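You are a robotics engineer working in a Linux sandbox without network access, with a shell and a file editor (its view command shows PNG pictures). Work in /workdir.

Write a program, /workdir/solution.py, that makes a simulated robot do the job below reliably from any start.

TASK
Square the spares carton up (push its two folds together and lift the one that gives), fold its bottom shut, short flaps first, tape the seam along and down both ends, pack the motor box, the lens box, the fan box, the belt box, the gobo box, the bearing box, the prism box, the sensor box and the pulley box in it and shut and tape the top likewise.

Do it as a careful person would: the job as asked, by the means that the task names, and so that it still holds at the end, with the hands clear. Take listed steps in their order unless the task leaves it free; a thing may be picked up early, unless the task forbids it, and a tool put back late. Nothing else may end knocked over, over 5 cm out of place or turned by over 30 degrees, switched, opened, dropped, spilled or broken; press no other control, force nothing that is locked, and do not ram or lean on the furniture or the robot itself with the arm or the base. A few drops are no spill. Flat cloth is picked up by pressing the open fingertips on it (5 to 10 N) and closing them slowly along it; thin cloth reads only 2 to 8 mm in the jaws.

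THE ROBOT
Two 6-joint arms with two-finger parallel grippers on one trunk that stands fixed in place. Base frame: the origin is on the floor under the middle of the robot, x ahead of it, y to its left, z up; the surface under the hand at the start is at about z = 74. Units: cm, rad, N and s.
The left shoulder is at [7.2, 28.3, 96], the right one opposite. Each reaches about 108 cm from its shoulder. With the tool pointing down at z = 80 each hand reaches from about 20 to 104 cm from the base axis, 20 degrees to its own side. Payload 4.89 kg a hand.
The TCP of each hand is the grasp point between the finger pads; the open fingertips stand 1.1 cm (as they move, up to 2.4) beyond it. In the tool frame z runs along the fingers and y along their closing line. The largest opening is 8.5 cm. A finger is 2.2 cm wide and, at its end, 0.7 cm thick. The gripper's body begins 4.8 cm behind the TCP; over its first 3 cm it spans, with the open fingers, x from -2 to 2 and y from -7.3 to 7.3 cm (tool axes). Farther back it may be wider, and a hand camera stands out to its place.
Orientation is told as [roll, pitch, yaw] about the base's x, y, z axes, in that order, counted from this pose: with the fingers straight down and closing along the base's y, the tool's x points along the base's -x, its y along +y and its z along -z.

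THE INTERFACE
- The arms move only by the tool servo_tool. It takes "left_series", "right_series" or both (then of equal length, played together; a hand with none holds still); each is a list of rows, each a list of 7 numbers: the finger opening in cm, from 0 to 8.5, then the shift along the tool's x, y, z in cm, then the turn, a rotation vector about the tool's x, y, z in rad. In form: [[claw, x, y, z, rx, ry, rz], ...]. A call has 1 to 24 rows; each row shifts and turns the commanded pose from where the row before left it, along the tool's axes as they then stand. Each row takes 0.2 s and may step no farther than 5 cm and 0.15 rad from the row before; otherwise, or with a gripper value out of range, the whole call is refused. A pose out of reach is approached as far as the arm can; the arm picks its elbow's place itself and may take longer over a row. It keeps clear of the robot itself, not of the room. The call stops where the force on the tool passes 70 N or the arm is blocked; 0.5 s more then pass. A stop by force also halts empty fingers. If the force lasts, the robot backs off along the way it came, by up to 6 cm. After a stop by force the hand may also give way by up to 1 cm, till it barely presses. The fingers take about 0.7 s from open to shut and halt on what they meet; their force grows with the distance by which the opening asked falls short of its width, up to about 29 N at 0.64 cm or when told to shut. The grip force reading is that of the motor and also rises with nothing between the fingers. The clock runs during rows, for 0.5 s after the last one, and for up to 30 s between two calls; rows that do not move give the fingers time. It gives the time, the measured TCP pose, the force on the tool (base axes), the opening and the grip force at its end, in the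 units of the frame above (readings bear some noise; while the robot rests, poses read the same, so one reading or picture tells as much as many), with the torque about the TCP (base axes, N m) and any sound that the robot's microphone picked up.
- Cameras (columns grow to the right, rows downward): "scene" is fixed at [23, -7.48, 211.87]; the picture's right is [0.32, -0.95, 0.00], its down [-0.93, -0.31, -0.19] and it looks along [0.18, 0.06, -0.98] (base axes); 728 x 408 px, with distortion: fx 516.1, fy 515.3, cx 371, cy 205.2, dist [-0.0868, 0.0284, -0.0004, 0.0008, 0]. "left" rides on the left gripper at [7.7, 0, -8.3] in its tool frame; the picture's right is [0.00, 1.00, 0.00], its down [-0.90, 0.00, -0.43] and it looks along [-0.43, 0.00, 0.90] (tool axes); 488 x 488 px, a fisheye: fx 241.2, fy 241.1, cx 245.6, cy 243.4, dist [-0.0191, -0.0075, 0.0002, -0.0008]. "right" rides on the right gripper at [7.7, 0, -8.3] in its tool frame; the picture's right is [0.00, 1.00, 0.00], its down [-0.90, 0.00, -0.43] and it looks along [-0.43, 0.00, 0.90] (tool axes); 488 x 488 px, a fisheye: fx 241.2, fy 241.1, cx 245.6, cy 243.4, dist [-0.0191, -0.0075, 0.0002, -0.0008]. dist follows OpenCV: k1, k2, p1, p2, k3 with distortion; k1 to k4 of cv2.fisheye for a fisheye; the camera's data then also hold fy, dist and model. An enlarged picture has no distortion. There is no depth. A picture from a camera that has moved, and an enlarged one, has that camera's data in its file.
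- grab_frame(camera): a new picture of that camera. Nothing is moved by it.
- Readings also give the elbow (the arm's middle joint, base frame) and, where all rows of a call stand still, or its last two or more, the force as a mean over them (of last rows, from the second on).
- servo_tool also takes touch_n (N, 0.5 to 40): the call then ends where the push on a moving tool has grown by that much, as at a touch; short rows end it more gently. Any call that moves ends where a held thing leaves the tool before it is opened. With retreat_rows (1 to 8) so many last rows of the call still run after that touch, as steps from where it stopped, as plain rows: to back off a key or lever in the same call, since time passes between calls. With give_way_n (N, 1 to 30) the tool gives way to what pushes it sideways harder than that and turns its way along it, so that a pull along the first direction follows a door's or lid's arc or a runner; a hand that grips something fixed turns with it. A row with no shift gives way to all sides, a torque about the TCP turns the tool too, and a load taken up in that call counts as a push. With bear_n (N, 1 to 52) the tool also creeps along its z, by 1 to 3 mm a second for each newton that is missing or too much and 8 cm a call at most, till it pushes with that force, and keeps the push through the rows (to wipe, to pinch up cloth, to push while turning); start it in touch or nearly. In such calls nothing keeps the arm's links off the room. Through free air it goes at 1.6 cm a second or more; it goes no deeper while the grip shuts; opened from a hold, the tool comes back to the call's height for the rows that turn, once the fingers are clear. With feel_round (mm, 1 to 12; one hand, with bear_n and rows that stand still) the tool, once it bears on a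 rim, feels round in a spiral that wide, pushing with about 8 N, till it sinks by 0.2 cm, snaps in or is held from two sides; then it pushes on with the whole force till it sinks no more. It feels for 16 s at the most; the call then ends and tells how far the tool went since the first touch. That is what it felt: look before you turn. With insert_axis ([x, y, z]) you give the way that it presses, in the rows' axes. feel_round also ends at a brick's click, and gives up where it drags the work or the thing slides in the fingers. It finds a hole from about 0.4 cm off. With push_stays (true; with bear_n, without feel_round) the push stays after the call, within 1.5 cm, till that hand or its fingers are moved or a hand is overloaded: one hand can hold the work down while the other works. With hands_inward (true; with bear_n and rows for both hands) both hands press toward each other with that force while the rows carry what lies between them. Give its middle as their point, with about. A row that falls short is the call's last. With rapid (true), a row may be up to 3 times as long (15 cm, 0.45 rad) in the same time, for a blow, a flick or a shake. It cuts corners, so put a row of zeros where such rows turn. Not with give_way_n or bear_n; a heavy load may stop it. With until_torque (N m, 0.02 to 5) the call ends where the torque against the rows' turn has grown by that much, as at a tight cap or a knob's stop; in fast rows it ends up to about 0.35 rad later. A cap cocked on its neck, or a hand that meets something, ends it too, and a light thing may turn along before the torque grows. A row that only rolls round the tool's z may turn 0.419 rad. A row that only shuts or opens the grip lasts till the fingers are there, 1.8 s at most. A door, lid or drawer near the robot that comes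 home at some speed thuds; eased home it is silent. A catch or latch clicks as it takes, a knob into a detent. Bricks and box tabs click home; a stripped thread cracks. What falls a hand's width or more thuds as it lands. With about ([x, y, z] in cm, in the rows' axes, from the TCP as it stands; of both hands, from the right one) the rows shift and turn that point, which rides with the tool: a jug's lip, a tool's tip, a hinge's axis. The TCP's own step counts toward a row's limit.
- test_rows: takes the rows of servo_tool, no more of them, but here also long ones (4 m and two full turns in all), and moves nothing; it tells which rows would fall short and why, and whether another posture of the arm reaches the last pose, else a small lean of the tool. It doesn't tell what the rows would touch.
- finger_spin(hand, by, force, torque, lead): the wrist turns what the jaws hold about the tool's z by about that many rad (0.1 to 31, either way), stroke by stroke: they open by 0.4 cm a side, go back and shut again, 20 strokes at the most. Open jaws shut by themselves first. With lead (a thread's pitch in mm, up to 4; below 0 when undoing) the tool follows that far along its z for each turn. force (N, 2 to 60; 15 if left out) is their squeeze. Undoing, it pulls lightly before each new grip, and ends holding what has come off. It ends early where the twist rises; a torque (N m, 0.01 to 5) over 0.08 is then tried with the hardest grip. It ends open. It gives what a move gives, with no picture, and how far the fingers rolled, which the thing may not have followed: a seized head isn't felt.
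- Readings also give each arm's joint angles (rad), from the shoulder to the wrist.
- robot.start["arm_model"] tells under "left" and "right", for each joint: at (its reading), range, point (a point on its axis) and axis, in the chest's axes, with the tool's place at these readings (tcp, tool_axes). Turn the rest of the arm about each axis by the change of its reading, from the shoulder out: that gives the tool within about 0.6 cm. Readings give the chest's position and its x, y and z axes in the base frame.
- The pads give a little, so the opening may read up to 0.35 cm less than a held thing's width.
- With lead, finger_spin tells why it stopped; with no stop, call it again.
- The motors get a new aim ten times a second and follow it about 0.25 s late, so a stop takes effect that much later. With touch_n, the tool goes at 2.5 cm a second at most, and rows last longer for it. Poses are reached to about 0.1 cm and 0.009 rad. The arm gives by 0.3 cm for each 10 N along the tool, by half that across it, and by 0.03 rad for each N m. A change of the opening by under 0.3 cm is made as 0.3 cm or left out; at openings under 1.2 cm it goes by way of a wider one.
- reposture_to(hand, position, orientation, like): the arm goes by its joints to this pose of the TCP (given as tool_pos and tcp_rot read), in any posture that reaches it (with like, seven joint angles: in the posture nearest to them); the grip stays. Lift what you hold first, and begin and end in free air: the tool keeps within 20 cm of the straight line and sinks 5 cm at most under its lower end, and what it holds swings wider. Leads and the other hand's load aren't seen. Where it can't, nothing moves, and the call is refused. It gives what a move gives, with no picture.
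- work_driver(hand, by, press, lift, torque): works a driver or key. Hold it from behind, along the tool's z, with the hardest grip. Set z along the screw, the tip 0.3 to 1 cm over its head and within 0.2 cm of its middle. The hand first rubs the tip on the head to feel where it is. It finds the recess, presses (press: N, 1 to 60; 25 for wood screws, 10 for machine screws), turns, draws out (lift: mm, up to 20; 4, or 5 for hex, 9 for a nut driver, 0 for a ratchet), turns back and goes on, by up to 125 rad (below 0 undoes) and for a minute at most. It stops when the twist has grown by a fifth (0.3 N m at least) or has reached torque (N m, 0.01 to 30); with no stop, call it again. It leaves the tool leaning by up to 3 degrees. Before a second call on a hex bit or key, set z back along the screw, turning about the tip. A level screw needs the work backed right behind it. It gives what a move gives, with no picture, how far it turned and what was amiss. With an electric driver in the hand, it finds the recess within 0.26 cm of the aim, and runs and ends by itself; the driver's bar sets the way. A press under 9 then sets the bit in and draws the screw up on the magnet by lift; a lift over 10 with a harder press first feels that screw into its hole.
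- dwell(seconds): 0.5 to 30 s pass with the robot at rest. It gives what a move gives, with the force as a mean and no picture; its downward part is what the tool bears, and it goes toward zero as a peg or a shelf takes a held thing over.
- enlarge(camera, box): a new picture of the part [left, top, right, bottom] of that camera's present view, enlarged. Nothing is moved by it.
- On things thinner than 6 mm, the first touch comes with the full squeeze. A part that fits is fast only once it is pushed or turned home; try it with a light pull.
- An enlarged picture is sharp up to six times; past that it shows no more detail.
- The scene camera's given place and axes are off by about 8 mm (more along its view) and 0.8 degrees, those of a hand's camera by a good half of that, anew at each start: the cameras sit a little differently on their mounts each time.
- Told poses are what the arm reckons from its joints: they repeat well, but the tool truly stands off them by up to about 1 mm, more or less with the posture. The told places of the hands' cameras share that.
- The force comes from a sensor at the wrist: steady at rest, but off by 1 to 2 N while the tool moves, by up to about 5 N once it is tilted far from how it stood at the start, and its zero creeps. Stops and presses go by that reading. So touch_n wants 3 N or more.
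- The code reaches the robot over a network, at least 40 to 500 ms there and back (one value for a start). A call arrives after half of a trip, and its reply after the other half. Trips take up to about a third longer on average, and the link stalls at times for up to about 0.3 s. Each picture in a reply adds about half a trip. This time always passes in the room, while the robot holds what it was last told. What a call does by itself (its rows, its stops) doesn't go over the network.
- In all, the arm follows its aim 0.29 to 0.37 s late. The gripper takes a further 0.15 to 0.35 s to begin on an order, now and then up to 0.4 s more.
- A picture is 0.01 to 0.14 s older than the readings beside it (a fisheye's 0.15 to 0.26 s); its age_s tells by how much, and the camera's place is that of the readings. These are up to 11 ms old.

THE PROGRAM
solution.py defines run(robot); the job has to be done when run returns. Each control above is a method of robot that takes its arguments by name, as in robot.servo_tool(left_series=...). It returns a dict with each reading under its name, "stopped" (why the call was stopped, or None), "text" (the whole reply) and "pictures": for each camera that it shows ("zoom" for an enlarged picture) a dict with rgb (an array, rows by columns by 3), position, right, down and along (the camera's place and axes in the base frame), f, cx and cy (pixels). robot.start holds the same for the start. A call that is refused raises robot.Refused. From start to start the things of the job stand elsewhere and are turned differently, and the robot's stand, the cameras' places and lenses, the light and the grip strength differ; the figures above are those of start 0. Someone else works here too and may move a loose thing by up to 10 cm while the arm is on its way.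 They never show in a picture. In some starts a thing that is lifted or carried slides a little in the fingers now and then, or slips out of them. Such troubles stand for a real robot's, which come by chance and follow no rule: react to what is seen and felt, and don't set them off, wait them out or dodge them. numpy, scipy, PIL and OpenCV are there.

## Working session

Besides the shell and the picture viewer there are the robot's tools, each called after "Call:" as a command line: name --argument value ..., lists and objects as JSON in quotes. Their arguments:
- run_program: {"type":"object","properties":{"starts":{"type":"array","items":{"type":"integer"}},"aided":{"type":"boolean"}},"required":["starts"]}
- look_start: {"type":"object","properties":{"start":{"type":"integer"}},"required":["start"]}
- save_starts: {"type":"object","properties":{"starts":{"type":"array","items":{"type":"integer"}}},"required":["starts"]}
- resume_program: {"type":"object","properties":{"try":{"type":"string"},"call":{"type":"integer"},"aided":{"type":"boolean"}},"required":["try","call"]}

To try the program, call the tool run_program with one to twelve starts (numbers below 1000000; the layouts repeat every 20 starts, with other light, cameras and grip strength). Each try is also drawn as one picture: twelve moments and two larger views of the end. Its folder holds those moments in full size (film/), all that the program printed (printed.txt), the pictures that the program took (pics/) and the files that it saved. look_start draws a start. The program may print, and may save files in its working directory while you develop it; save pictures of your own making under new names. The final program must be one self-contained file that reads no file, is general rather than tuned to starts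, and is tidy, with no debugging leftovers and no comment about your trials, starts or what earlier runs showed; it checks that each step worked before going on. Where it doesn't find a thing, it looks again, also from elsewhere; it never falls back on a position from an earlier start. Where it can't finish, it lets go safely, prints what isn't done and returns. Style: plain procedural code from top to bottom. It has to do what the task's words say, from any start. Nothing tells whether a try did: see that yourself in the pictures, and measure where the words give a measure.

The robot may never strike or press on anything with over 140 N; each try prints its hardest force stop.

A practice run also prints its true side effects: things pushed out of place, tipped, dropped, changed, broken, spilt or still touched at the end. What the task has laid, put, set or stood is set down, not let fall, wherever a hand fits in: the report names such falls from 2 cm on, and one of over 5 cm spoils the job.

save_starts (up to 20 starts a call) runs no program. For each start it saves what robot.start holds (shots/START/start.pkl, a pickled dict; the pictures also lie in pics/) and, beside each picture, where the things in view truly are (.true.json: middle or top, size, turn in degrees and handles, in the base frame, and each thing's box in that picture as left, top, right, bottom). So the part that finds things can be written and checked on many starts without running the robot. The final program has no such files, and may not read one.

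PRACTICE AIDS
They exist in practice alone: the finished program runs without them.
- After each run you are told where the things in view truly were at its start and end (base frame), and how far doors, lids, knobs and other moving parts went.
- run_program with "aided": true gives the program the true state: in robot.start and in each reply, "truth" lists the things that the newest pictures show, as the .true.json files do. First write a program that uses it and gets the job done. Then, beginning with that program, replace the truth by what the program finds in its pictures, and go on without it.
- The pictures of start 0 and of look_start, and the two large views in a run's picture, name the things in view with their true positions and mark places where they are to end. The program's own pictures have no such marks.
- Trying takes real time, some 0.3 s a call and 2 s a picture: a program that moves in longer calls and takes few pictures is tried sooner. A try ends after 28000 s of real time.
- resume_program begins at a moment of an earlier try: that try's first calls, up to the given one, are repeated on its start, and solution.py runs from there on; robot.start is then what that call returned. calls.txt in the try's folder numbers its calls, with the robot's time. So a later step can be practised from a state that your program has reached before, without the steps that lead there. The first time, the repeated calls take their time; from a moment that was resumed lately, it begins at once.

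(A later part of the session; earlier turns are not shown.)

View /tmp/m.png

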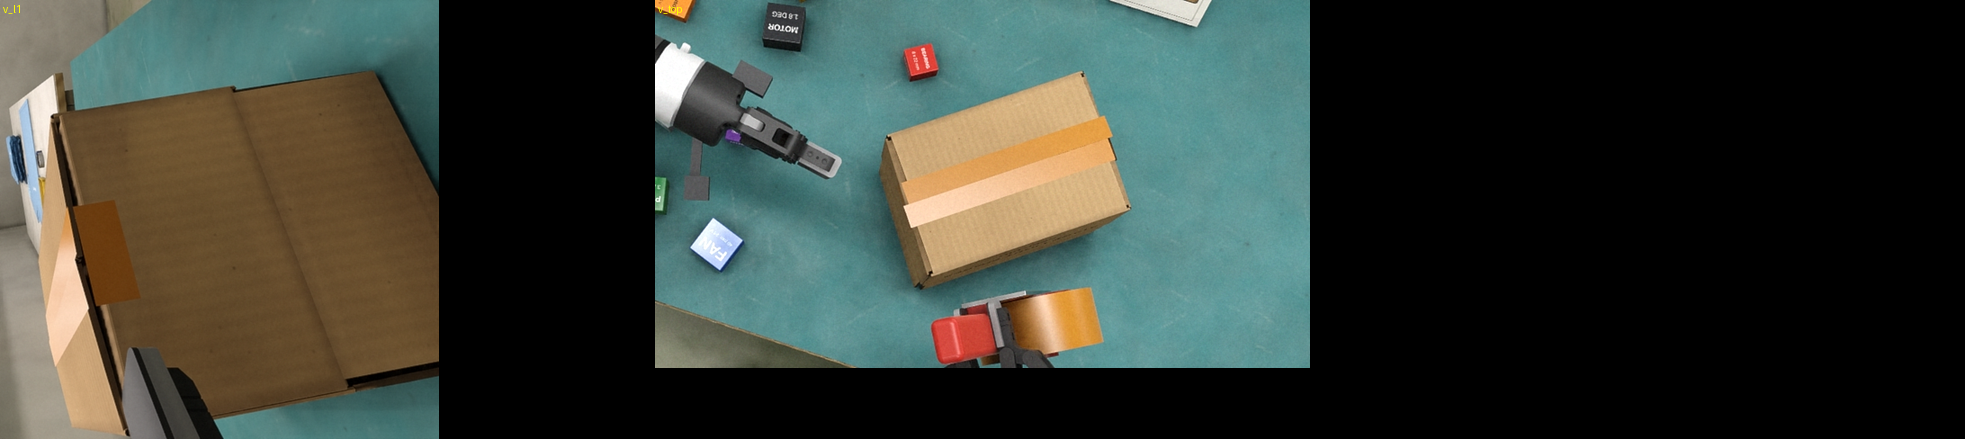

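```bash
cd /workdir/dev; ls -la; cat lib0.py kin.py
```

```text
total 104
drwxr-xr-x 2 agent agent 4096 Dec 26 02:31 .
drwxr-xr-x 8 agent agent 4096 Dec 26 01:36 ..
-rw-r--r-- 1 agent agent 3275 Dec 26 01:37 cam.py
-rw-r--r-- 1 agent agent 1146 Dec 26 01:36 e1.py
-rw-r--r-- 1 agent agent  959 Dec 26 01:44 e2.py
-rw-r--r-- 1 agent agent  488 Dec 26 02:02 e3.py
-rw-r--r-- 1 agent agent 1039 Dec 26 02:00 e4.py
-rw-r--r-- 1 agent agent  627 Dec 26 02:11 e5.py
-rw-r--r-- 1 agent agent  583 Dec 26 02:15 e6.py
-rw-r--r-- 1 agent agent 1555 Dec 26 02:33 e7.py
-rw-r--r-- 1 agent agent 1043 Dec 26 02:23 e8.py
-rw-r--r-- 1 agent agent 1176 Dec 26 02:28 e9.py
-rw-r--r-- 1 agent agent  717 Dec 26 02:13 fl0.py
-rw-r--r-- 1 agent agent 1679 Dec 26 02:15 gun0.py
-rw-r--r-- 1 agent agent 1954 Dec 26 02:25 kin.py
-rw-r--r-- 1 agent agent 8849 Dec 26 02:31 lib0.py
-rwxr-xr-x 1 agent agent   93 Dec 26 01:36 mk.sh
-rw-r--r-- 1 agent agent 1478 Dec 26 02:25 model0.py
-rw-r--r-- 1 agent agent  823 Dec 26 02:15 mont.py
-rw-r--r-- 1 agent agent  352 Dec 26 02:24 o1.py
-rw-r--r-- 1 agent agent 2199 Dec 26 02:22 off.py
-rw-r--r-- 1 agent agent 3007 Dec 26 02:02 sq0.py
-rw-r--r-- 1 agent agent 1147 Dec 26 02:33 tp0.py
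import time
import numpy as np
import cv2
from PIL import Image
from scipy.spatial.transform import Rotation as Rot
np.set_printoptions(precision=2, suppress=True, linewidth=160)
R0 = np.diag([-1.0, 1.0, -1.0])
S = {}
import builtins
def print(*a):
    with open('log.txt', 'a') as f: builtins.print(*a, file=f)
def A(*v): return np.array(v, float)
def unit(v):
    v = np.asarray(v, float); return v / np.linalg.norm(v)
def Rz(d): return Rot.from_euler('z', d, degrees=True).as_matrix()
def Rx(d): return Rot.from_euler('x', d, degrees=True).as_matrix()
def Ry(d): return Rot.from_euler('y', d, degrees=True).as_matrix()
def Rax(ax, d): return Rot.from_rotvec(unit(ax) * np.radians(d)).as_matrix()
def frame(z, y):
    z = unit(z); y = np.asarray(y, float); y = unit(y - z * (y @ z))
    return np.column_stack([np.cross(y, z), y, z])
def down(yaw): return Rz(yaw) @ R0
def note(r):
    S['n'] += 1
    if 'left_tool_pos' in r: S['r'] = r
    if 'truth' in r and r['truth']:
        for t in r['truth']: S['T'][t['name']] = t
    return r
def init(robot):
    S.update(robot=robot, T={}, n=-1)
    note(robot.start)
    if 'r' not in S: note(robot.dwell(seconds=0.5))
    S['grip'] = {h: 0 if S['r'][h + '_grasp_force'] > 10 and S['r'][h + '_finger_gap'] < 3 else min(8.5, S['r'][h + '_finger_gap']) for h in ('left', 'right')}
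    S['cmd'] = {h: pose(h) for h in ('left', 'right')}
def pose(h):
    r = S['r']
    return np.array(r[h + '_tool_pos'], float), Rot.from_euler('xyz', r[h + '_tcp_rot']).as_matrix() @ R0
def force(h): return np.array(S['r'][h + '_wrist_force'], float)
def status(tag=''):
    r = S['r']
    print('%s t=%.1f stop=%s' % (tag, r['time'], r['stopped']))
    for h in ('left', 'right'):
        print('    ', h[0], np.array(r[h + '_tool_pos']), np.degrees(r[h + '_tcp_rot']).round(0), 'F', force(h), 'T', np.array(r[h + '_ft_torque']), 'gap', r[h + '_finger_gap'], r[h + '_grasp_force'])
    for l in r['text'].split('\n'):
        if not (l.startswith('left_') or l.startswith('right_') or l.startswith('chest') or l.startswith('time')): print('      |', l[:300])
def snap(cam, name, box=None):
    r = S['robot'].grab_frame(camera=cam) if box is None else S['robot'].enlarge(camera=cam, box=box)
    note(r)
    p = r['pictures'][cam if box is None else 'zoom']
    Image.fromarray(p['rgb'][::-1, ::-1] if p['down'][2] > 0.2 else p['rgb']).save('v_%s.png' % name)
    import pickle; pickle.dump(p, open('v_%s.pkl' % name, 'wb'))
    return p
def interp(a, b, t):
    return a[0] + (b[0] - a[0]) * t, a[1] @ Rot.from_rotvec(Rot.from_matrix(a[1].T @ b[1]).as_rotvec() * t).as_matrix()
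def nsteps(a, b, step, turn):
    return max(1, int(np.ceil(max(np.linalg.norm(b[0] - a[0]) / step, Rot.from_matrix(a[1].T @ b[1]).magnitude() / turn))))
def move(left=None, right=None, step=4.0, turn=0.14, **kw):
    """each: list of (pos, R[, grip]) waypoints; same count if both"""
    W = {h: w for h, w in (('left', left), ('right', right)) if w is not None}
    W = {h: ([w] if isinstance(w, tuple) else w) for h, w in W.items()}
    m = max(len(w) for w in W.values()); W = {h: w + [w[-1]] * (m - len(w)) for h, w in W.items()}
    cur = {h: S['cmd'][h] for h in W}
    g = {h: S['grip'][h] for h in W}
    P = {h: [] for h in W}
    for i in range(len(next(iter(W.values())))):
        n = max(nsteps(cur[h], W[h][i], step, turn) for h in W)
        for h in W:
            w = W[h][i]
            if len(w) > 2: g[h] = w[2]
            for k in range(n): P[h].append(interp(cur[h], w, (k + 1) / n) + (g[h],))
            cur[h] = w[:2]
    N = len(next(iter(P.values())))
    for i in range(0, N, 24):
        args = {}
        for h in W:
            rows = []; c = S['cmd'][h]
            for p, R, gg in P[h][i:i + 24]:
                rows.append([float(gg)] + list(map(float, c[1].T @ (p - c[0]))) + list(map(float, Rot.from_matrix(c[1].T @ R).as_rotvec())))
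                c = (p, R)
            args[h + '_series'] = rows
            S['cmd'][h] = c; S['grip'][h] = gg
        r = note(S['robot'].servo_tool(**args, **kw))
        extra = [l[:260] for l in r['text'].split('\n') if not l.split(':')[0] in r and not l.startswith('heard')]
        if extra: print('      !!', extra)
        if r['stopped'] or 'short' in r['text']:
            for h in W: S['cmd'][h] = pose(h)
            return r
    return r
def grip(h, g, n=1):
    return move(**{h: [S['cmd'][h] + (g,)] * n})
def look(eye, at, up=(0, 0, 1)):
    """tool pose that puts the hand camera at eye looking at a point"""
    al = unit(np.asarray(at, float) - eye); dn = -np.asarray(up, float); dn = unit(dn - al * (dn @ al)); rt = np.cross(dn, al)
    C = np.column_stack([A(0, 1, 0), unit([-0.9025, 0, -0.4307]), unit([-0.4307, 0, 0.9025])])
    R = np.column_stack([rt, dn, al]) @ C.T
    return np.asarray(eye, float) - R @ A(7.7, 0, -8.3), R
def truth(*keys):
    for n, t in S['T'].items():
        if any(k in n for k in keys): print('   T', n, {k: v for k, v in t.items() if k in ('centre', 'top', 'yaw', 'tilt', 'now')})

def zoom(cam, name, at, half):
    """enlarge round a point; half in px"""
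    if cam == 'scene':
        p = S.setdefault('scene', None) or snap('scene', 'scene0'); S['scene'] = p
    else:
        P, R = pose(cam)
        p = dict(position=P + R @ A(7.7, 0, -8.3), right=R[:, 1], down=R @ A(-.9025, 0, -.4307), along=R @ A(-.4307, 0, .9025), f=241., cx=244., cy=244., model='fisheye', dist=[-.02, -.007, 0, 0])
    u, v = project(p, at)
    W, H = (728, 408) if cam == 'scene' else (488, 488)
    hw = half * W / H
    u = np.clip(u, hw, W - hw); v = np.clip(v, half, H - half)
    return snap(cam, name, [int(u - hw), int(v - half), int(u + hw), int(v + half)])
def st(tag, h):
    r = S['r']
    print('%s #%d' % (tag, S['n']), h[0], np.array(r[h + '_tool_pos']), 'F', force(h), 'T', np.array(r[h + '_ft_torque']), 'gap', r[h + '_finger_gap'], r[h + '_grasp_force'], (r['stopped'] or '')[:70], [l[:150] for l in r['text'].split('\n') if not (l.startswith('left') or l.startswith('right') or l.startswith('chest') or l.startswith('time') or l.startswith('stopped'))] or '')
def project(p, X):
    X = np.asarray(X, float); d = X - p['position']
    x, y, z = d @ p['right'], d @ p['down'], d @ p['along']
    fy = p.get('fy', p['f']); m = p.get('model')
    if m == 'fisheye':
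        r = np.hypot(x, y) + 1e-9; t = np.arctan2(r, z); k = p['dist']; t2 = t * t
        s = t * (1 + t2 * (k[0] + t2 * (k[1] + t2 * (k[2] + t2 * k[3])))) / r
        u, v = x * s, y * s
    else:
        z = np.maximum(z, 1e-3); u, v = x / z, y / z
        if m == 'radial':
            k = p['dist']; r2 = np.minimum(u * u + v * v, 1.5); s = 1 + r2 * (k[0] + r2 * (k[1] + r2 * k[4]))
            u, v = u * s + 2 * k[2] * u * v + k[3] * (r2 + 2 * u * u), v * s + k[2] * (r2 + 2 * v * v) + 2 * k[3] * u * v
    return np.stack([p['cx'] + p['f'] * u, p['cy'] + fy * v], -1)
def ray(p, uv):
    uv = np.asarray(uv, float); fy = p.get('fy', p['f']); m = p.get('model')
    u, v = (uv[..., 0] - p['cx']) / p['f'], (uv[..., 1] - p['cy']) / fy
    if m == 'fisheye':
        r = np.hypot(u, v) + 1e-9; t = r.copy(); k = p['dist']
        for _ in range(8):
            t2 = t * t; t = r / (1 + t2 * (k[0] + t2 * (k[1] + t2 * (k[2] + t2 * k[3]))))
        x, y, z = u / r * np.sin(t), v / r * np.sin(t), np.cos(t)
    else:
        x, y = u, v
        if m == 'radial':
            k = p['dist']
            for _ in range(10):
                r2 = x * x + y * y; s = 1 + r2 * (k[0] + r2 * (k[1] + r2 * k[4]))
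                x, y = (u - 2 * k[2] * x * y - k[3] * (r2 + 2 * x * x)) / s, (v - k[2] * (r2 + 2 * y * y) - 2 * k[3] * x * y) / s
        z = np.ones_like(x)
    d = x[..., None] * p['right'] + y[..., None] * p['down'] + z[..., None] * p['along']
    return d / np.linalg.norm(d, axis=-1, keepdims=True)
def onz(p, uv, z):
    d = ray(p, uv); return p['position'] + d * ((z - p['position'][2]) / d[..., 2])[..., None]
def angs():
    return ' '.join('%s=%.1f'%(''.join(w[0] for w in n.split()[2:]),t['now']) for n,t in sorted(S['T'].items()) if 'now' in t)
def see(name, cam='scene', at=None, half=100):
    old = S['T']; S['T'] = {}
    snap(cam, name) if at is None else zoom(cam, name, at, half)
    c = S['T'].get('spares carton', {}); print('  ', name, '#%d' % S['n'], c.get('centre'), c.get('yaw'), c.get('tilt'), 'in', S['T'].get('spares carton inside', {}).get('top'), angs())
    S['T'] = {**old, **S['T']}
def st2(tag):
    print(tag, '#%d' % S['n'], 'L', pose('left')[0].round(1), force('left'), 'R', pose('right')[0].round(1), force('right'), (S['r']['stopped'] or '')[:60], [l[:100] for l in S['r']['text'].split('\n') if not (l.startswith('left') or l.startswith('right') or l.startswith('chest') or l.startswith('time') or l.startswith('stopped'))] or '')
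def tip(p, R, d=2.4): return (np.asarray(p, float) - R[:, 2] * d, R)
def arm_setup(model, chest):
    K = {}
    for h in ('left', 'right'):
        m = model[h]; idx = [0, 1, 3, 4, 5, 6]
        K[h] = dict(at=np.array(m['at'])[idx], rng=np.array(m['range'])[idx], pt=np.array(m['point'])[idx] + chest,
                    ax=np.array([unit(m['axis'][i]) for i in idx]), tcp=np.array(m['tcp']) + chest,
                    R=Rot.from_matrix(np.array(m['tool_axes']).T).as_matrix())
    return K
def rodr(a, t):
    k = np.array([[0, -a[2], a[1]], [a[2], 0, -a[0]], [-a[1], a[0], 0]])
    return np.eye(3) + np.sin(t) * k + (1 - np.cos(t)) * k @ k
def fk(k, q):
    R = np.eye(3); t = np.zeros(3); pts = []; axs = []
    for i in range(6):
        pts.append(R @ k['pt'][i] + t); axs.append(R @ k['ax'][i])
        Ri = rodr(k['ax'][i], q[i] - k['at'][i])
        t = t + R @ (k['pt'][i] - Ri @ k['pt'][i]); R = R @ Ri
    return R @ k['tcp'] + t, R @ k['R'], np.array(pts), np.array(axs)
def ik(k, p, R, q, it=40):
    q = np.array(q, float)
    for _ in range(it):
        pp, RR, pts, axs = fk(k, q)
        e = np.r_[(p - pp) / 30, Rot.from_matrix(R @ RR.T).as_rotvec()]
        if np.abs(e).max() < 3e-4: return q, True
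        J = np.vstack([np.cross(axs, pp - pts).T / 30, axs.T])
        dq = np.linalg.solve(J.T @ J + 1e-4 * np.eye(6), J.T @ e)
        q = q + dq * min(1, 0.4 / np.abs(dq).max())
    return q, False
def joints(h): return np.array(S['r'][h + '_joint angles'])[[0, 1, 3, 4, 5, 6]]
def by_joints(h, p, R, seed):
    if 'K' not in S: S['K'] = arm_setup(S['robot'].start.get('arm_model') or S['model'], np.array(S['r']['chest position']))
    q, ok = ik(S['K'][h], p, R, seed)
    r = note(S['robot'].reposture_to(hand=h, position=list(map(float, p)), orientation=list(map(float, Rot.from_matrix(R @ R0).as_euler('xyz'))), like=list(map(float, np.insert(q, 2, 0)))))
    S['cmd'][h] = pose(h); print('   joints', q, ok, joints(h), [l[:200] for l in r['text'].split('\n') if l.split(':')[0] not in r])
```

```bash
cd /workdir/dev; cat gun0.py sq0.py fl0.py tp0.py e7.py e8.py mk.sh mont.py
```

```text
GRIP=A(-4.5,-1.6,-0.3); ROLLER=A(14.15,-5.05,0)
GH={'R':R0.copy(),'p':GRIP.copy()}   # tool pose in the gun's frame
def gunR(ang,yaw=0,roll=90): return Rz(yaw)@Ry(ang)@Rx(roll)
def gunpose(roller,ang,yaw=0,roll=90):
    Rg=gunR(ang,yaw,roll)
    return roller+Rg@(GH['p']-ROLLER),Rg@GH['R']
def gun_low(Rg):
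    a=abs(Rg[2,2]); return 2.9*a+1.2*np.sqrt(max(0,1-a*a))
def gun_true():
    from scipy.optimize import least_squares
    G=S['T']['red tape gun']; P,R=pose('right'); c=np.array(G['centre']); hd=np.array(G['handles'][0])
    def res(v):
        Rg=R@R0.T@Rot.from_rotvec(np.radians(v[3:])).as_matrix()
        dy=(np.degrees(np.arctan2(Rg[1,0],Rg[0,0]))-G['yaw']+180)%360-180
        return np.r_[(v[:3]-c)/.04,(v[:3]+Rg@A(-9.4,-1.65,0)-hd)/.05,(np.degrees(np.arccos(Rg[2,2]))-G['tilt'])/.3,dy*np.hypot(Rg[0,0],Rg[1,0])/.3,v[3]/1,v[5]/2]
    v=least_squares(res,np.r_[c,0,0,0]).x
    Rg=R@R0.T@Rot.from_rotvec(np.radians(v[3:])).as_matrix()
    print('   gun slip',v[3:],'grip at',Rg.T@(P-v[:3]),'roller',v[:3]+Rg@ROLLER)
    return v[:3],Rg
def gun_fix():
    c,Rg=gun_true(); P,R=pose('right')
    GH['R']=Rg.T@R; GH['p']=Rg.T@(P-c)
def take_gun():
    G=S['T']['red tape gun']; c=np.array(G['centre']); Rg=Rz(G['yaw'])
    g=c+Rg@GRIP
    move(right=[(g+A(0,0,8),down(G['yaw']),6),(g,down(G['yaw']))]); st('down','right')
    grip('right',0); st('grip','right')
    ro=c+Rg@ROLLER
    W=[]
    for t in np.linspace(0,1,13)[1:]:
        yaw=G['yaw']*(1-t)
        W.append(gunpose(A(ro[0],ro[1],74+gun_low(gunR(60*t,yaw,90*t))-0.3),60*t,yaw,90*t))
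    for i in range(0,12,3):
        move(right=W[i:i+3],turn=0.08); st("raise","right")
    return A(ro[0],ro[1],75.3)
def square(C,yaw):
    ex=Rz(yaw)@A(1,0,0); ez=A(0,0,1); ey=np.cross(ez,ex)
    O=A(C[0],C[1],74)
    def P(x,z): return O+ex*x+ez*z
    RL=down(yaw); RR=Rax(ey,10)@down(yaw+90)
    def V(x,z):   # inner edge of the outer fingertip
        return (P(x,z)+RR@A(0,4.25,-1.1),RR)
    move(left=[(P(-12.6,16),RL,0),(P(-12.6,4),RL),(P(-12.6,2.55),RL)],right=[V(27,14)+(8.5,),V(27,2),V(27,0.3)]); st2('over')
    move(right=V(23,0.3),step=0.2,touch_n=10); st2('push')
    for i in range(6):
        F=force('right')@ex
        if F>42: break
        move(right=(S['cmd']['right'][0]-ex*min(1.2,(45-F)/17),RR),step=0.4); st2('push')
    xl=(S['cmd']['left'][0]-O)@ex+1.1   # fold at rest
    xr=(S['cmd']['right'][0]-V(0,0.3)[0])@ex
    over=xl+37-xr; print('overlap',over,xl)
    def at(a):
        d=np.interp(a,[2,10,20,40,90,110],[over,over,over*0.55,0.8,0.4,0.3])
        t=np.interp(a,[40,70,90,110],[0,15,30,48]); r=np.radians(a); TL=Rax(ey,-t)
        top=0.35+15*np.sin(r)+0.35
        z=min(0.3+15*(np.sin(r)-np.sin(np.radians(2))),top-1.48+np.interp(a,[90,105,115],[0.5,0.3,0]))
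        xw=22+(z-0.35)/np.tan(r)+0.35/np.sin(r)
        x=np.interp(a,[40,80],[22+15*np.cos(r)+0.35*np.sin(r),xw])
        return dict(left=(P(xl-0.35*np.sin(r),0.15+2.2*np.sin(np.radians(t)))+TL@(-ex*1.1+ez*2.4),TL@RL),right=V(xl+x-d,z))
    def both(angles): move(left=[at(a)['left'] for a in angles],right=[at(a)['right'] for a in angles],step=0.6,turn=0.06); st2('arc%d'%angles[-1]); see('c%d'%angles[-1])
    both([5,10]); both([15,20,30,40]); both([50,60,70]); both([80,90]); both([100,105,110])
    pl,R=S['cmd']['left']
    move(left=[(pl-ex*3+ez*1,R),(pl-ex*12+ez*8,R)]); see('leftoff')
    move(right=[at(a)['right'] for a in (115,120,125,130,134)],step=0.6); st2('134'); see('c134')
    move(right=[at(a)['right'] for a in range(130,64,-5)],step=0.8); st2('back'); 
    move(right=(S['cmd']['right'][0]+ez*6+ex*2,RR)); see('free')
def clamp_pose(c,ax,half,spin,side,tilt=45,gap=6.0):
    # side -1: hand at -ax end. spin: turn about ax
    out=ax*side; T=Rax(ax,spin); t=np.radians(tilt)
    z=T@(-out*np.sin(t)-A(0,0,1)*np.cos(t)); x=T@(out*np.cos(t)-A(0,0,1)*np.sin(t))
    R=np.column_stack([x,np.cross(z,x),z])
    return (c+out*half-z*2.0+x*1.1,R,gap)
def box_true():
    t=S['T']['spares carton']; i=np.array(S['T']['spares carton inside']['top'])
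    return t,i
def turn_over(c,ax,z1,deg,c1=None):
    c1=A(c[0],c[1],z1) if c1 is None else c1
    def both(c,half,spin,**kw): return move(left=clamp_pose(c,ax,half,spin,-1),right=clamp_pose(c,ax,half,spin,1),**kw)
    both(c+A(0,0,4),14,-deg/2); both(c,12.5,-deg/2); both(c,10.9,-deg/2,step=0.3); st2('clamp')
    top=A(c[0],c[1],74+16.5)
    both(top,10.9,-deg/2,step=1.5); st2('up'); see('up')
    for s in np.linspace(-deg/2,deg/2,4)[1:]: both(top,10.9,s,turn=0.08); st2('turn')
    see('turned')
    both(c1+A(0,0,1),10.9,deg/2,step=1.5); both(c1,10.9,deg/2,step=0.3); st2('down')
    both(c1,13,deg/2,step=0.6); see('stood')
    both(c1+A(0,0,6),16,0)
EZ=A(0,0,1)
def flap_tip(c,out,half,a,r=5.0,lift=0.35):
    """closed finger, vertical, camera outward. c = rim centre"""
    t=np.radians(a); u=-out*np.sin(t)+EZ*np.cos(t); n=out*np.cos(t)+EZ*np.sin(t)
    p=c+out*half+u*r+n*lift
    R=np.column_stack([out,np.cross(-EZ,out),-EZ])
    s=np.interp(a,[80,100],[1.1,-1.1])
    return (p+out*s+EZ*2.4,R,0)
def long_tip(c,out,side,a,r=5.5,tilt=35):
    t=np.radians(a); u=-out*np.sin(t)+EZ*np.cos(t); n=out*np.cos(t)+EZ*np.sin(t)
    p=c+out*7.5+u*r+n*0.35
    k=np.radians(tilt); z=-side*np.sin(k)-EZ*np.cos(k); x=side*np.cos(k)-EZ*np.sin(k)
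    R=np.column_stack([x,np.cross(z,x),z])
    s=np.interp(a,[80,100],[0.7,-0.7])
    return (p+out*s-z*2.4-x*1.1+side*1.0,R,0)
def soft(ang):
    a=np.radians(ang); h=A(-np.cos(a),np.sin(a)); p=A(np.sin(a),np.cos(a))
    return 0.025*np.outer(h,h)+0.13*np.outer(p,p)
def gp(T,q,ang): return gunpose(T['c']+T['ex']*q[0]+EZ*q[1],ang,T['Y'])
def felt(T):
    F=force('right')-T['F0']; return A(F@T['ex'],F[2])
def roll_on(T,pts,n,f=5):
    """pts: (s, z, ang) contact points on one face with normal n"""
    for s,z,ang in pts:
        C=soft(ang)
        q=A(s,z)+n*(1.1+T['o'])-f*C@n
        r=move(right=gp(T,q,ang),step=1.0,turn=0.08)
        fn=felt(T)@n
        T['o']+=np.clip((fn-f)*(n@C@n)*0.7,-0.25,0.4)
        print('   roll',s,z,ang,'fn %.1f'%fn,felt(T).round(1),'o %.2f'%T['o'],'gap',S['r']['right_finger_gap'],r.get('heard') or '',r['stopped'] or '')
def land(T,s,z,ang,n,gap=0.6):
    move(right=gp(T,A(s,z)+n*(1.1+gap),ang),step=1.0,turn=0.08)
    r=move(right=gp(T,A(s,z)+n*(1.1-1.2),ang),step=0.1,touch_n=3)
    p0=gp(T,A(s,z)+n*1.1,ang)[0]; d=pose('right')[0]-p0; d=A(d@T['ex'],d[2])@n
    fn=felt(T)@n; T['o']=d+max(0,fn)*(n@soft(ang)@n)*0.8
    print('   land',s,z,ang,'d %.2f fn %.1f o %.2f'%(d,fn,T['o']),r.get('heard') or '',(r['stopped'] or '')[:40])
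def run(robot):
    init(robot)
    c=A(49.9,-15.8,91.5); Y=-54; ex=Rz(Y)@A(1,0,0); ey=np.cross(EZ,ex)
    GH['p']=A(-4.65,-1.67,-0.08)
    def G(s,z,ang): return gunpose(c+ex*s+EZ*z,ang,Y)
    RL=down(Y)
    move(right=gunpose(A(62,-44,86),90,-10))
    by_joints('right',*G(15,-6,110),A(-0.54,0.16,2.14,0.73,-0.42,0.44)); note(robot.dwell(seconds=0.5))
    T=dict(c=c,ex=ex,Y=Y,F0=force('right'),o=0)
    land(T,11.35,-6,110,A(1,0))
    roll_on(T,[(11.35,z,110) for z in (-5,-3.5,-2,-0.5,0.6)],A(1,0),4.5)
    move(right=[G(11.7,1.7,105),G(10.8,1.8,75)],step=1,turn=0.08)
    land(T,10.6,0,70,A(0,1))
    roll_on(T,[(s,0,70) for s in (10,9,8)],A(0,1))
    move(left=[(c-ex*7+EZ*8,RL),(c-ex*7+ey*16+EZ*12,RL)])
    roll_on(T,[(6,0,55),(4,0,40),(1,0,30),(-2,0,30),(-5,0,30),(-8,0,30),(-10,0,30)],A(0,1))
    move(left=[(c+ex*5+ey*15+EZ*12,RL),(c+ex*5+EZ*8,RL)])
    move(left=[(c+ex*5+EZ*2,RL),(c+ex*5+EZ*0.8,RL)],step=1.5); st2('hold')
    roll_on(T,[(-11,0,30),(-11.8,0,30)],A(0,1))
    move(right=[G(-13.1,0.5,30)],step=0.6)
    land(T,-11.35,-1.0,30,A(-1,0))
    roll_on(T,[(-11.35,z,30) for z in (-1.5,-2.5,-3.5,-5,-6.5)],A(-1,0),6)
    roll_on(T,[(-11.35,-6.5,a) for a in (38,44,48,52,56,60)],A(-1,0),4)
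    move(right=G(-14,-6.5,50),step=0.5); st('off','right'); move(right=[G(-18,-5,50),G(-18,4,60),gunpose(A(30,-34,96),70,-65)]); st('off2','right')
    move(left=(S['cmd']['left'][0]+EZ*10,S['cmd']['left'][1]))
    move(left=look(c-ex*28+EZ*4+ey*6,c-ex*11+EZ*3,-ex)); st('l','left'); zoom('left','l1',c-ex*11-EZ*3,90)
    see('top','scene',c,80)
def run(robot):
    init(robot)
    c=A(47.7,-2.9,86.35); ax=lambda y: Rz(y)@A(1,0,0)
    def both(c,Y,half,**kw): return move(left=clamp_pose(c,ax(Y),half,0,-1),right=clamp_pose(c,ax(Y),half,0,1),**kw)
    both(c+EZ*12,-86,16); both(c,-86,14); both(c,-86,10.9,step=0.3); st2('clamp')
    both(c+EZ*1,-86,10.9,step=0.5); st2('up')
    c1=A(50,-16,86.35); Y=-55
    for t in (.25,.5,.75,1): both(c+(c1-c)*t+EZ,-86+31*t,10.9,step=1.5,turn=0.08)
    both(c1,Y,10.9,step=0.3); st2('down'); both(c1,Y,14,step=0.6); both(c1+EZ*12,Y,16); see('moved')
    c=A(c1[0],c1[1],91.5); ex=ax(Y); RL=down(Y)
    move(left=[(c-ex*7+EZ*12,RL,7),(c-ex*7+EZ*5,RL)],right=(A(50,-48,100),down(0)))
    move(left=(c-ex*7+EZ*0.6,RL),step=1); st2('hold'); see('held')
    S['T'].setdefault('red tape gun',dict(centre=[49.9,-46.8,76.9],yaw=5,tilt=0,handles=[[40.6,-49.2,76.9]]))
    ro=take_gun()
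    move(right=gunpose(ro+EZ*6,90)); st2('lifted')
    move(right=[gunpose(A(62,-42,86),90,-30),gunpose(c+ex*17-EZ*5,100,Y)],turn=0.1); st2('there'); see('g1'); gun_true()
#!/bin/bash
cd /workdir/dev; cat "$@" > ../solution.py; python3 -m py_compile ../solution.py
import sys,glob,os
if os.path.exists("/tmp/m.png"): os.remove("/tmp/m.png")
from PIL import Image, ImageDraw
# usage: mont.py rundir cols scale names...
d=sorted(glob.glob('/workdir/runs/'+sys.argv[1]+'*'))[-1]; cols=int(sys.argv[2]); sc=float(sys.argv[3])
fs=[]
for n in sys.argv[4:]:
    fs+=sorted(glob.glob(f'{d}/v_{n}.png')) or sorted(glob.glob(f'{d}/{n}.png'))
ims=[Image.open(f).convert('RGB') for f in fs]
ims=[i.resize((int(i.width*sc),int(i.height*sc)),Image.LANCZOS) for i in ims]
w=max(i.width for i in ims); h=max(i.height for i in ims)
W=Image.new('RGB',(w*cols,h*((len(ims)+cols-1)//cols)))
for k,(i,f) in enumerate(zip(ims,fs)):
    W.paste(i,((k%cols)*w,(k//cols)*h)); ImageDraw.Draw(W).text(((k%cols)*w+3,(k//cols)*h+3),f.split('/')[-1][:-4],fill=(255,255,0))
W.save('/tmp/m.png'); print(W.size,len(ims))
```

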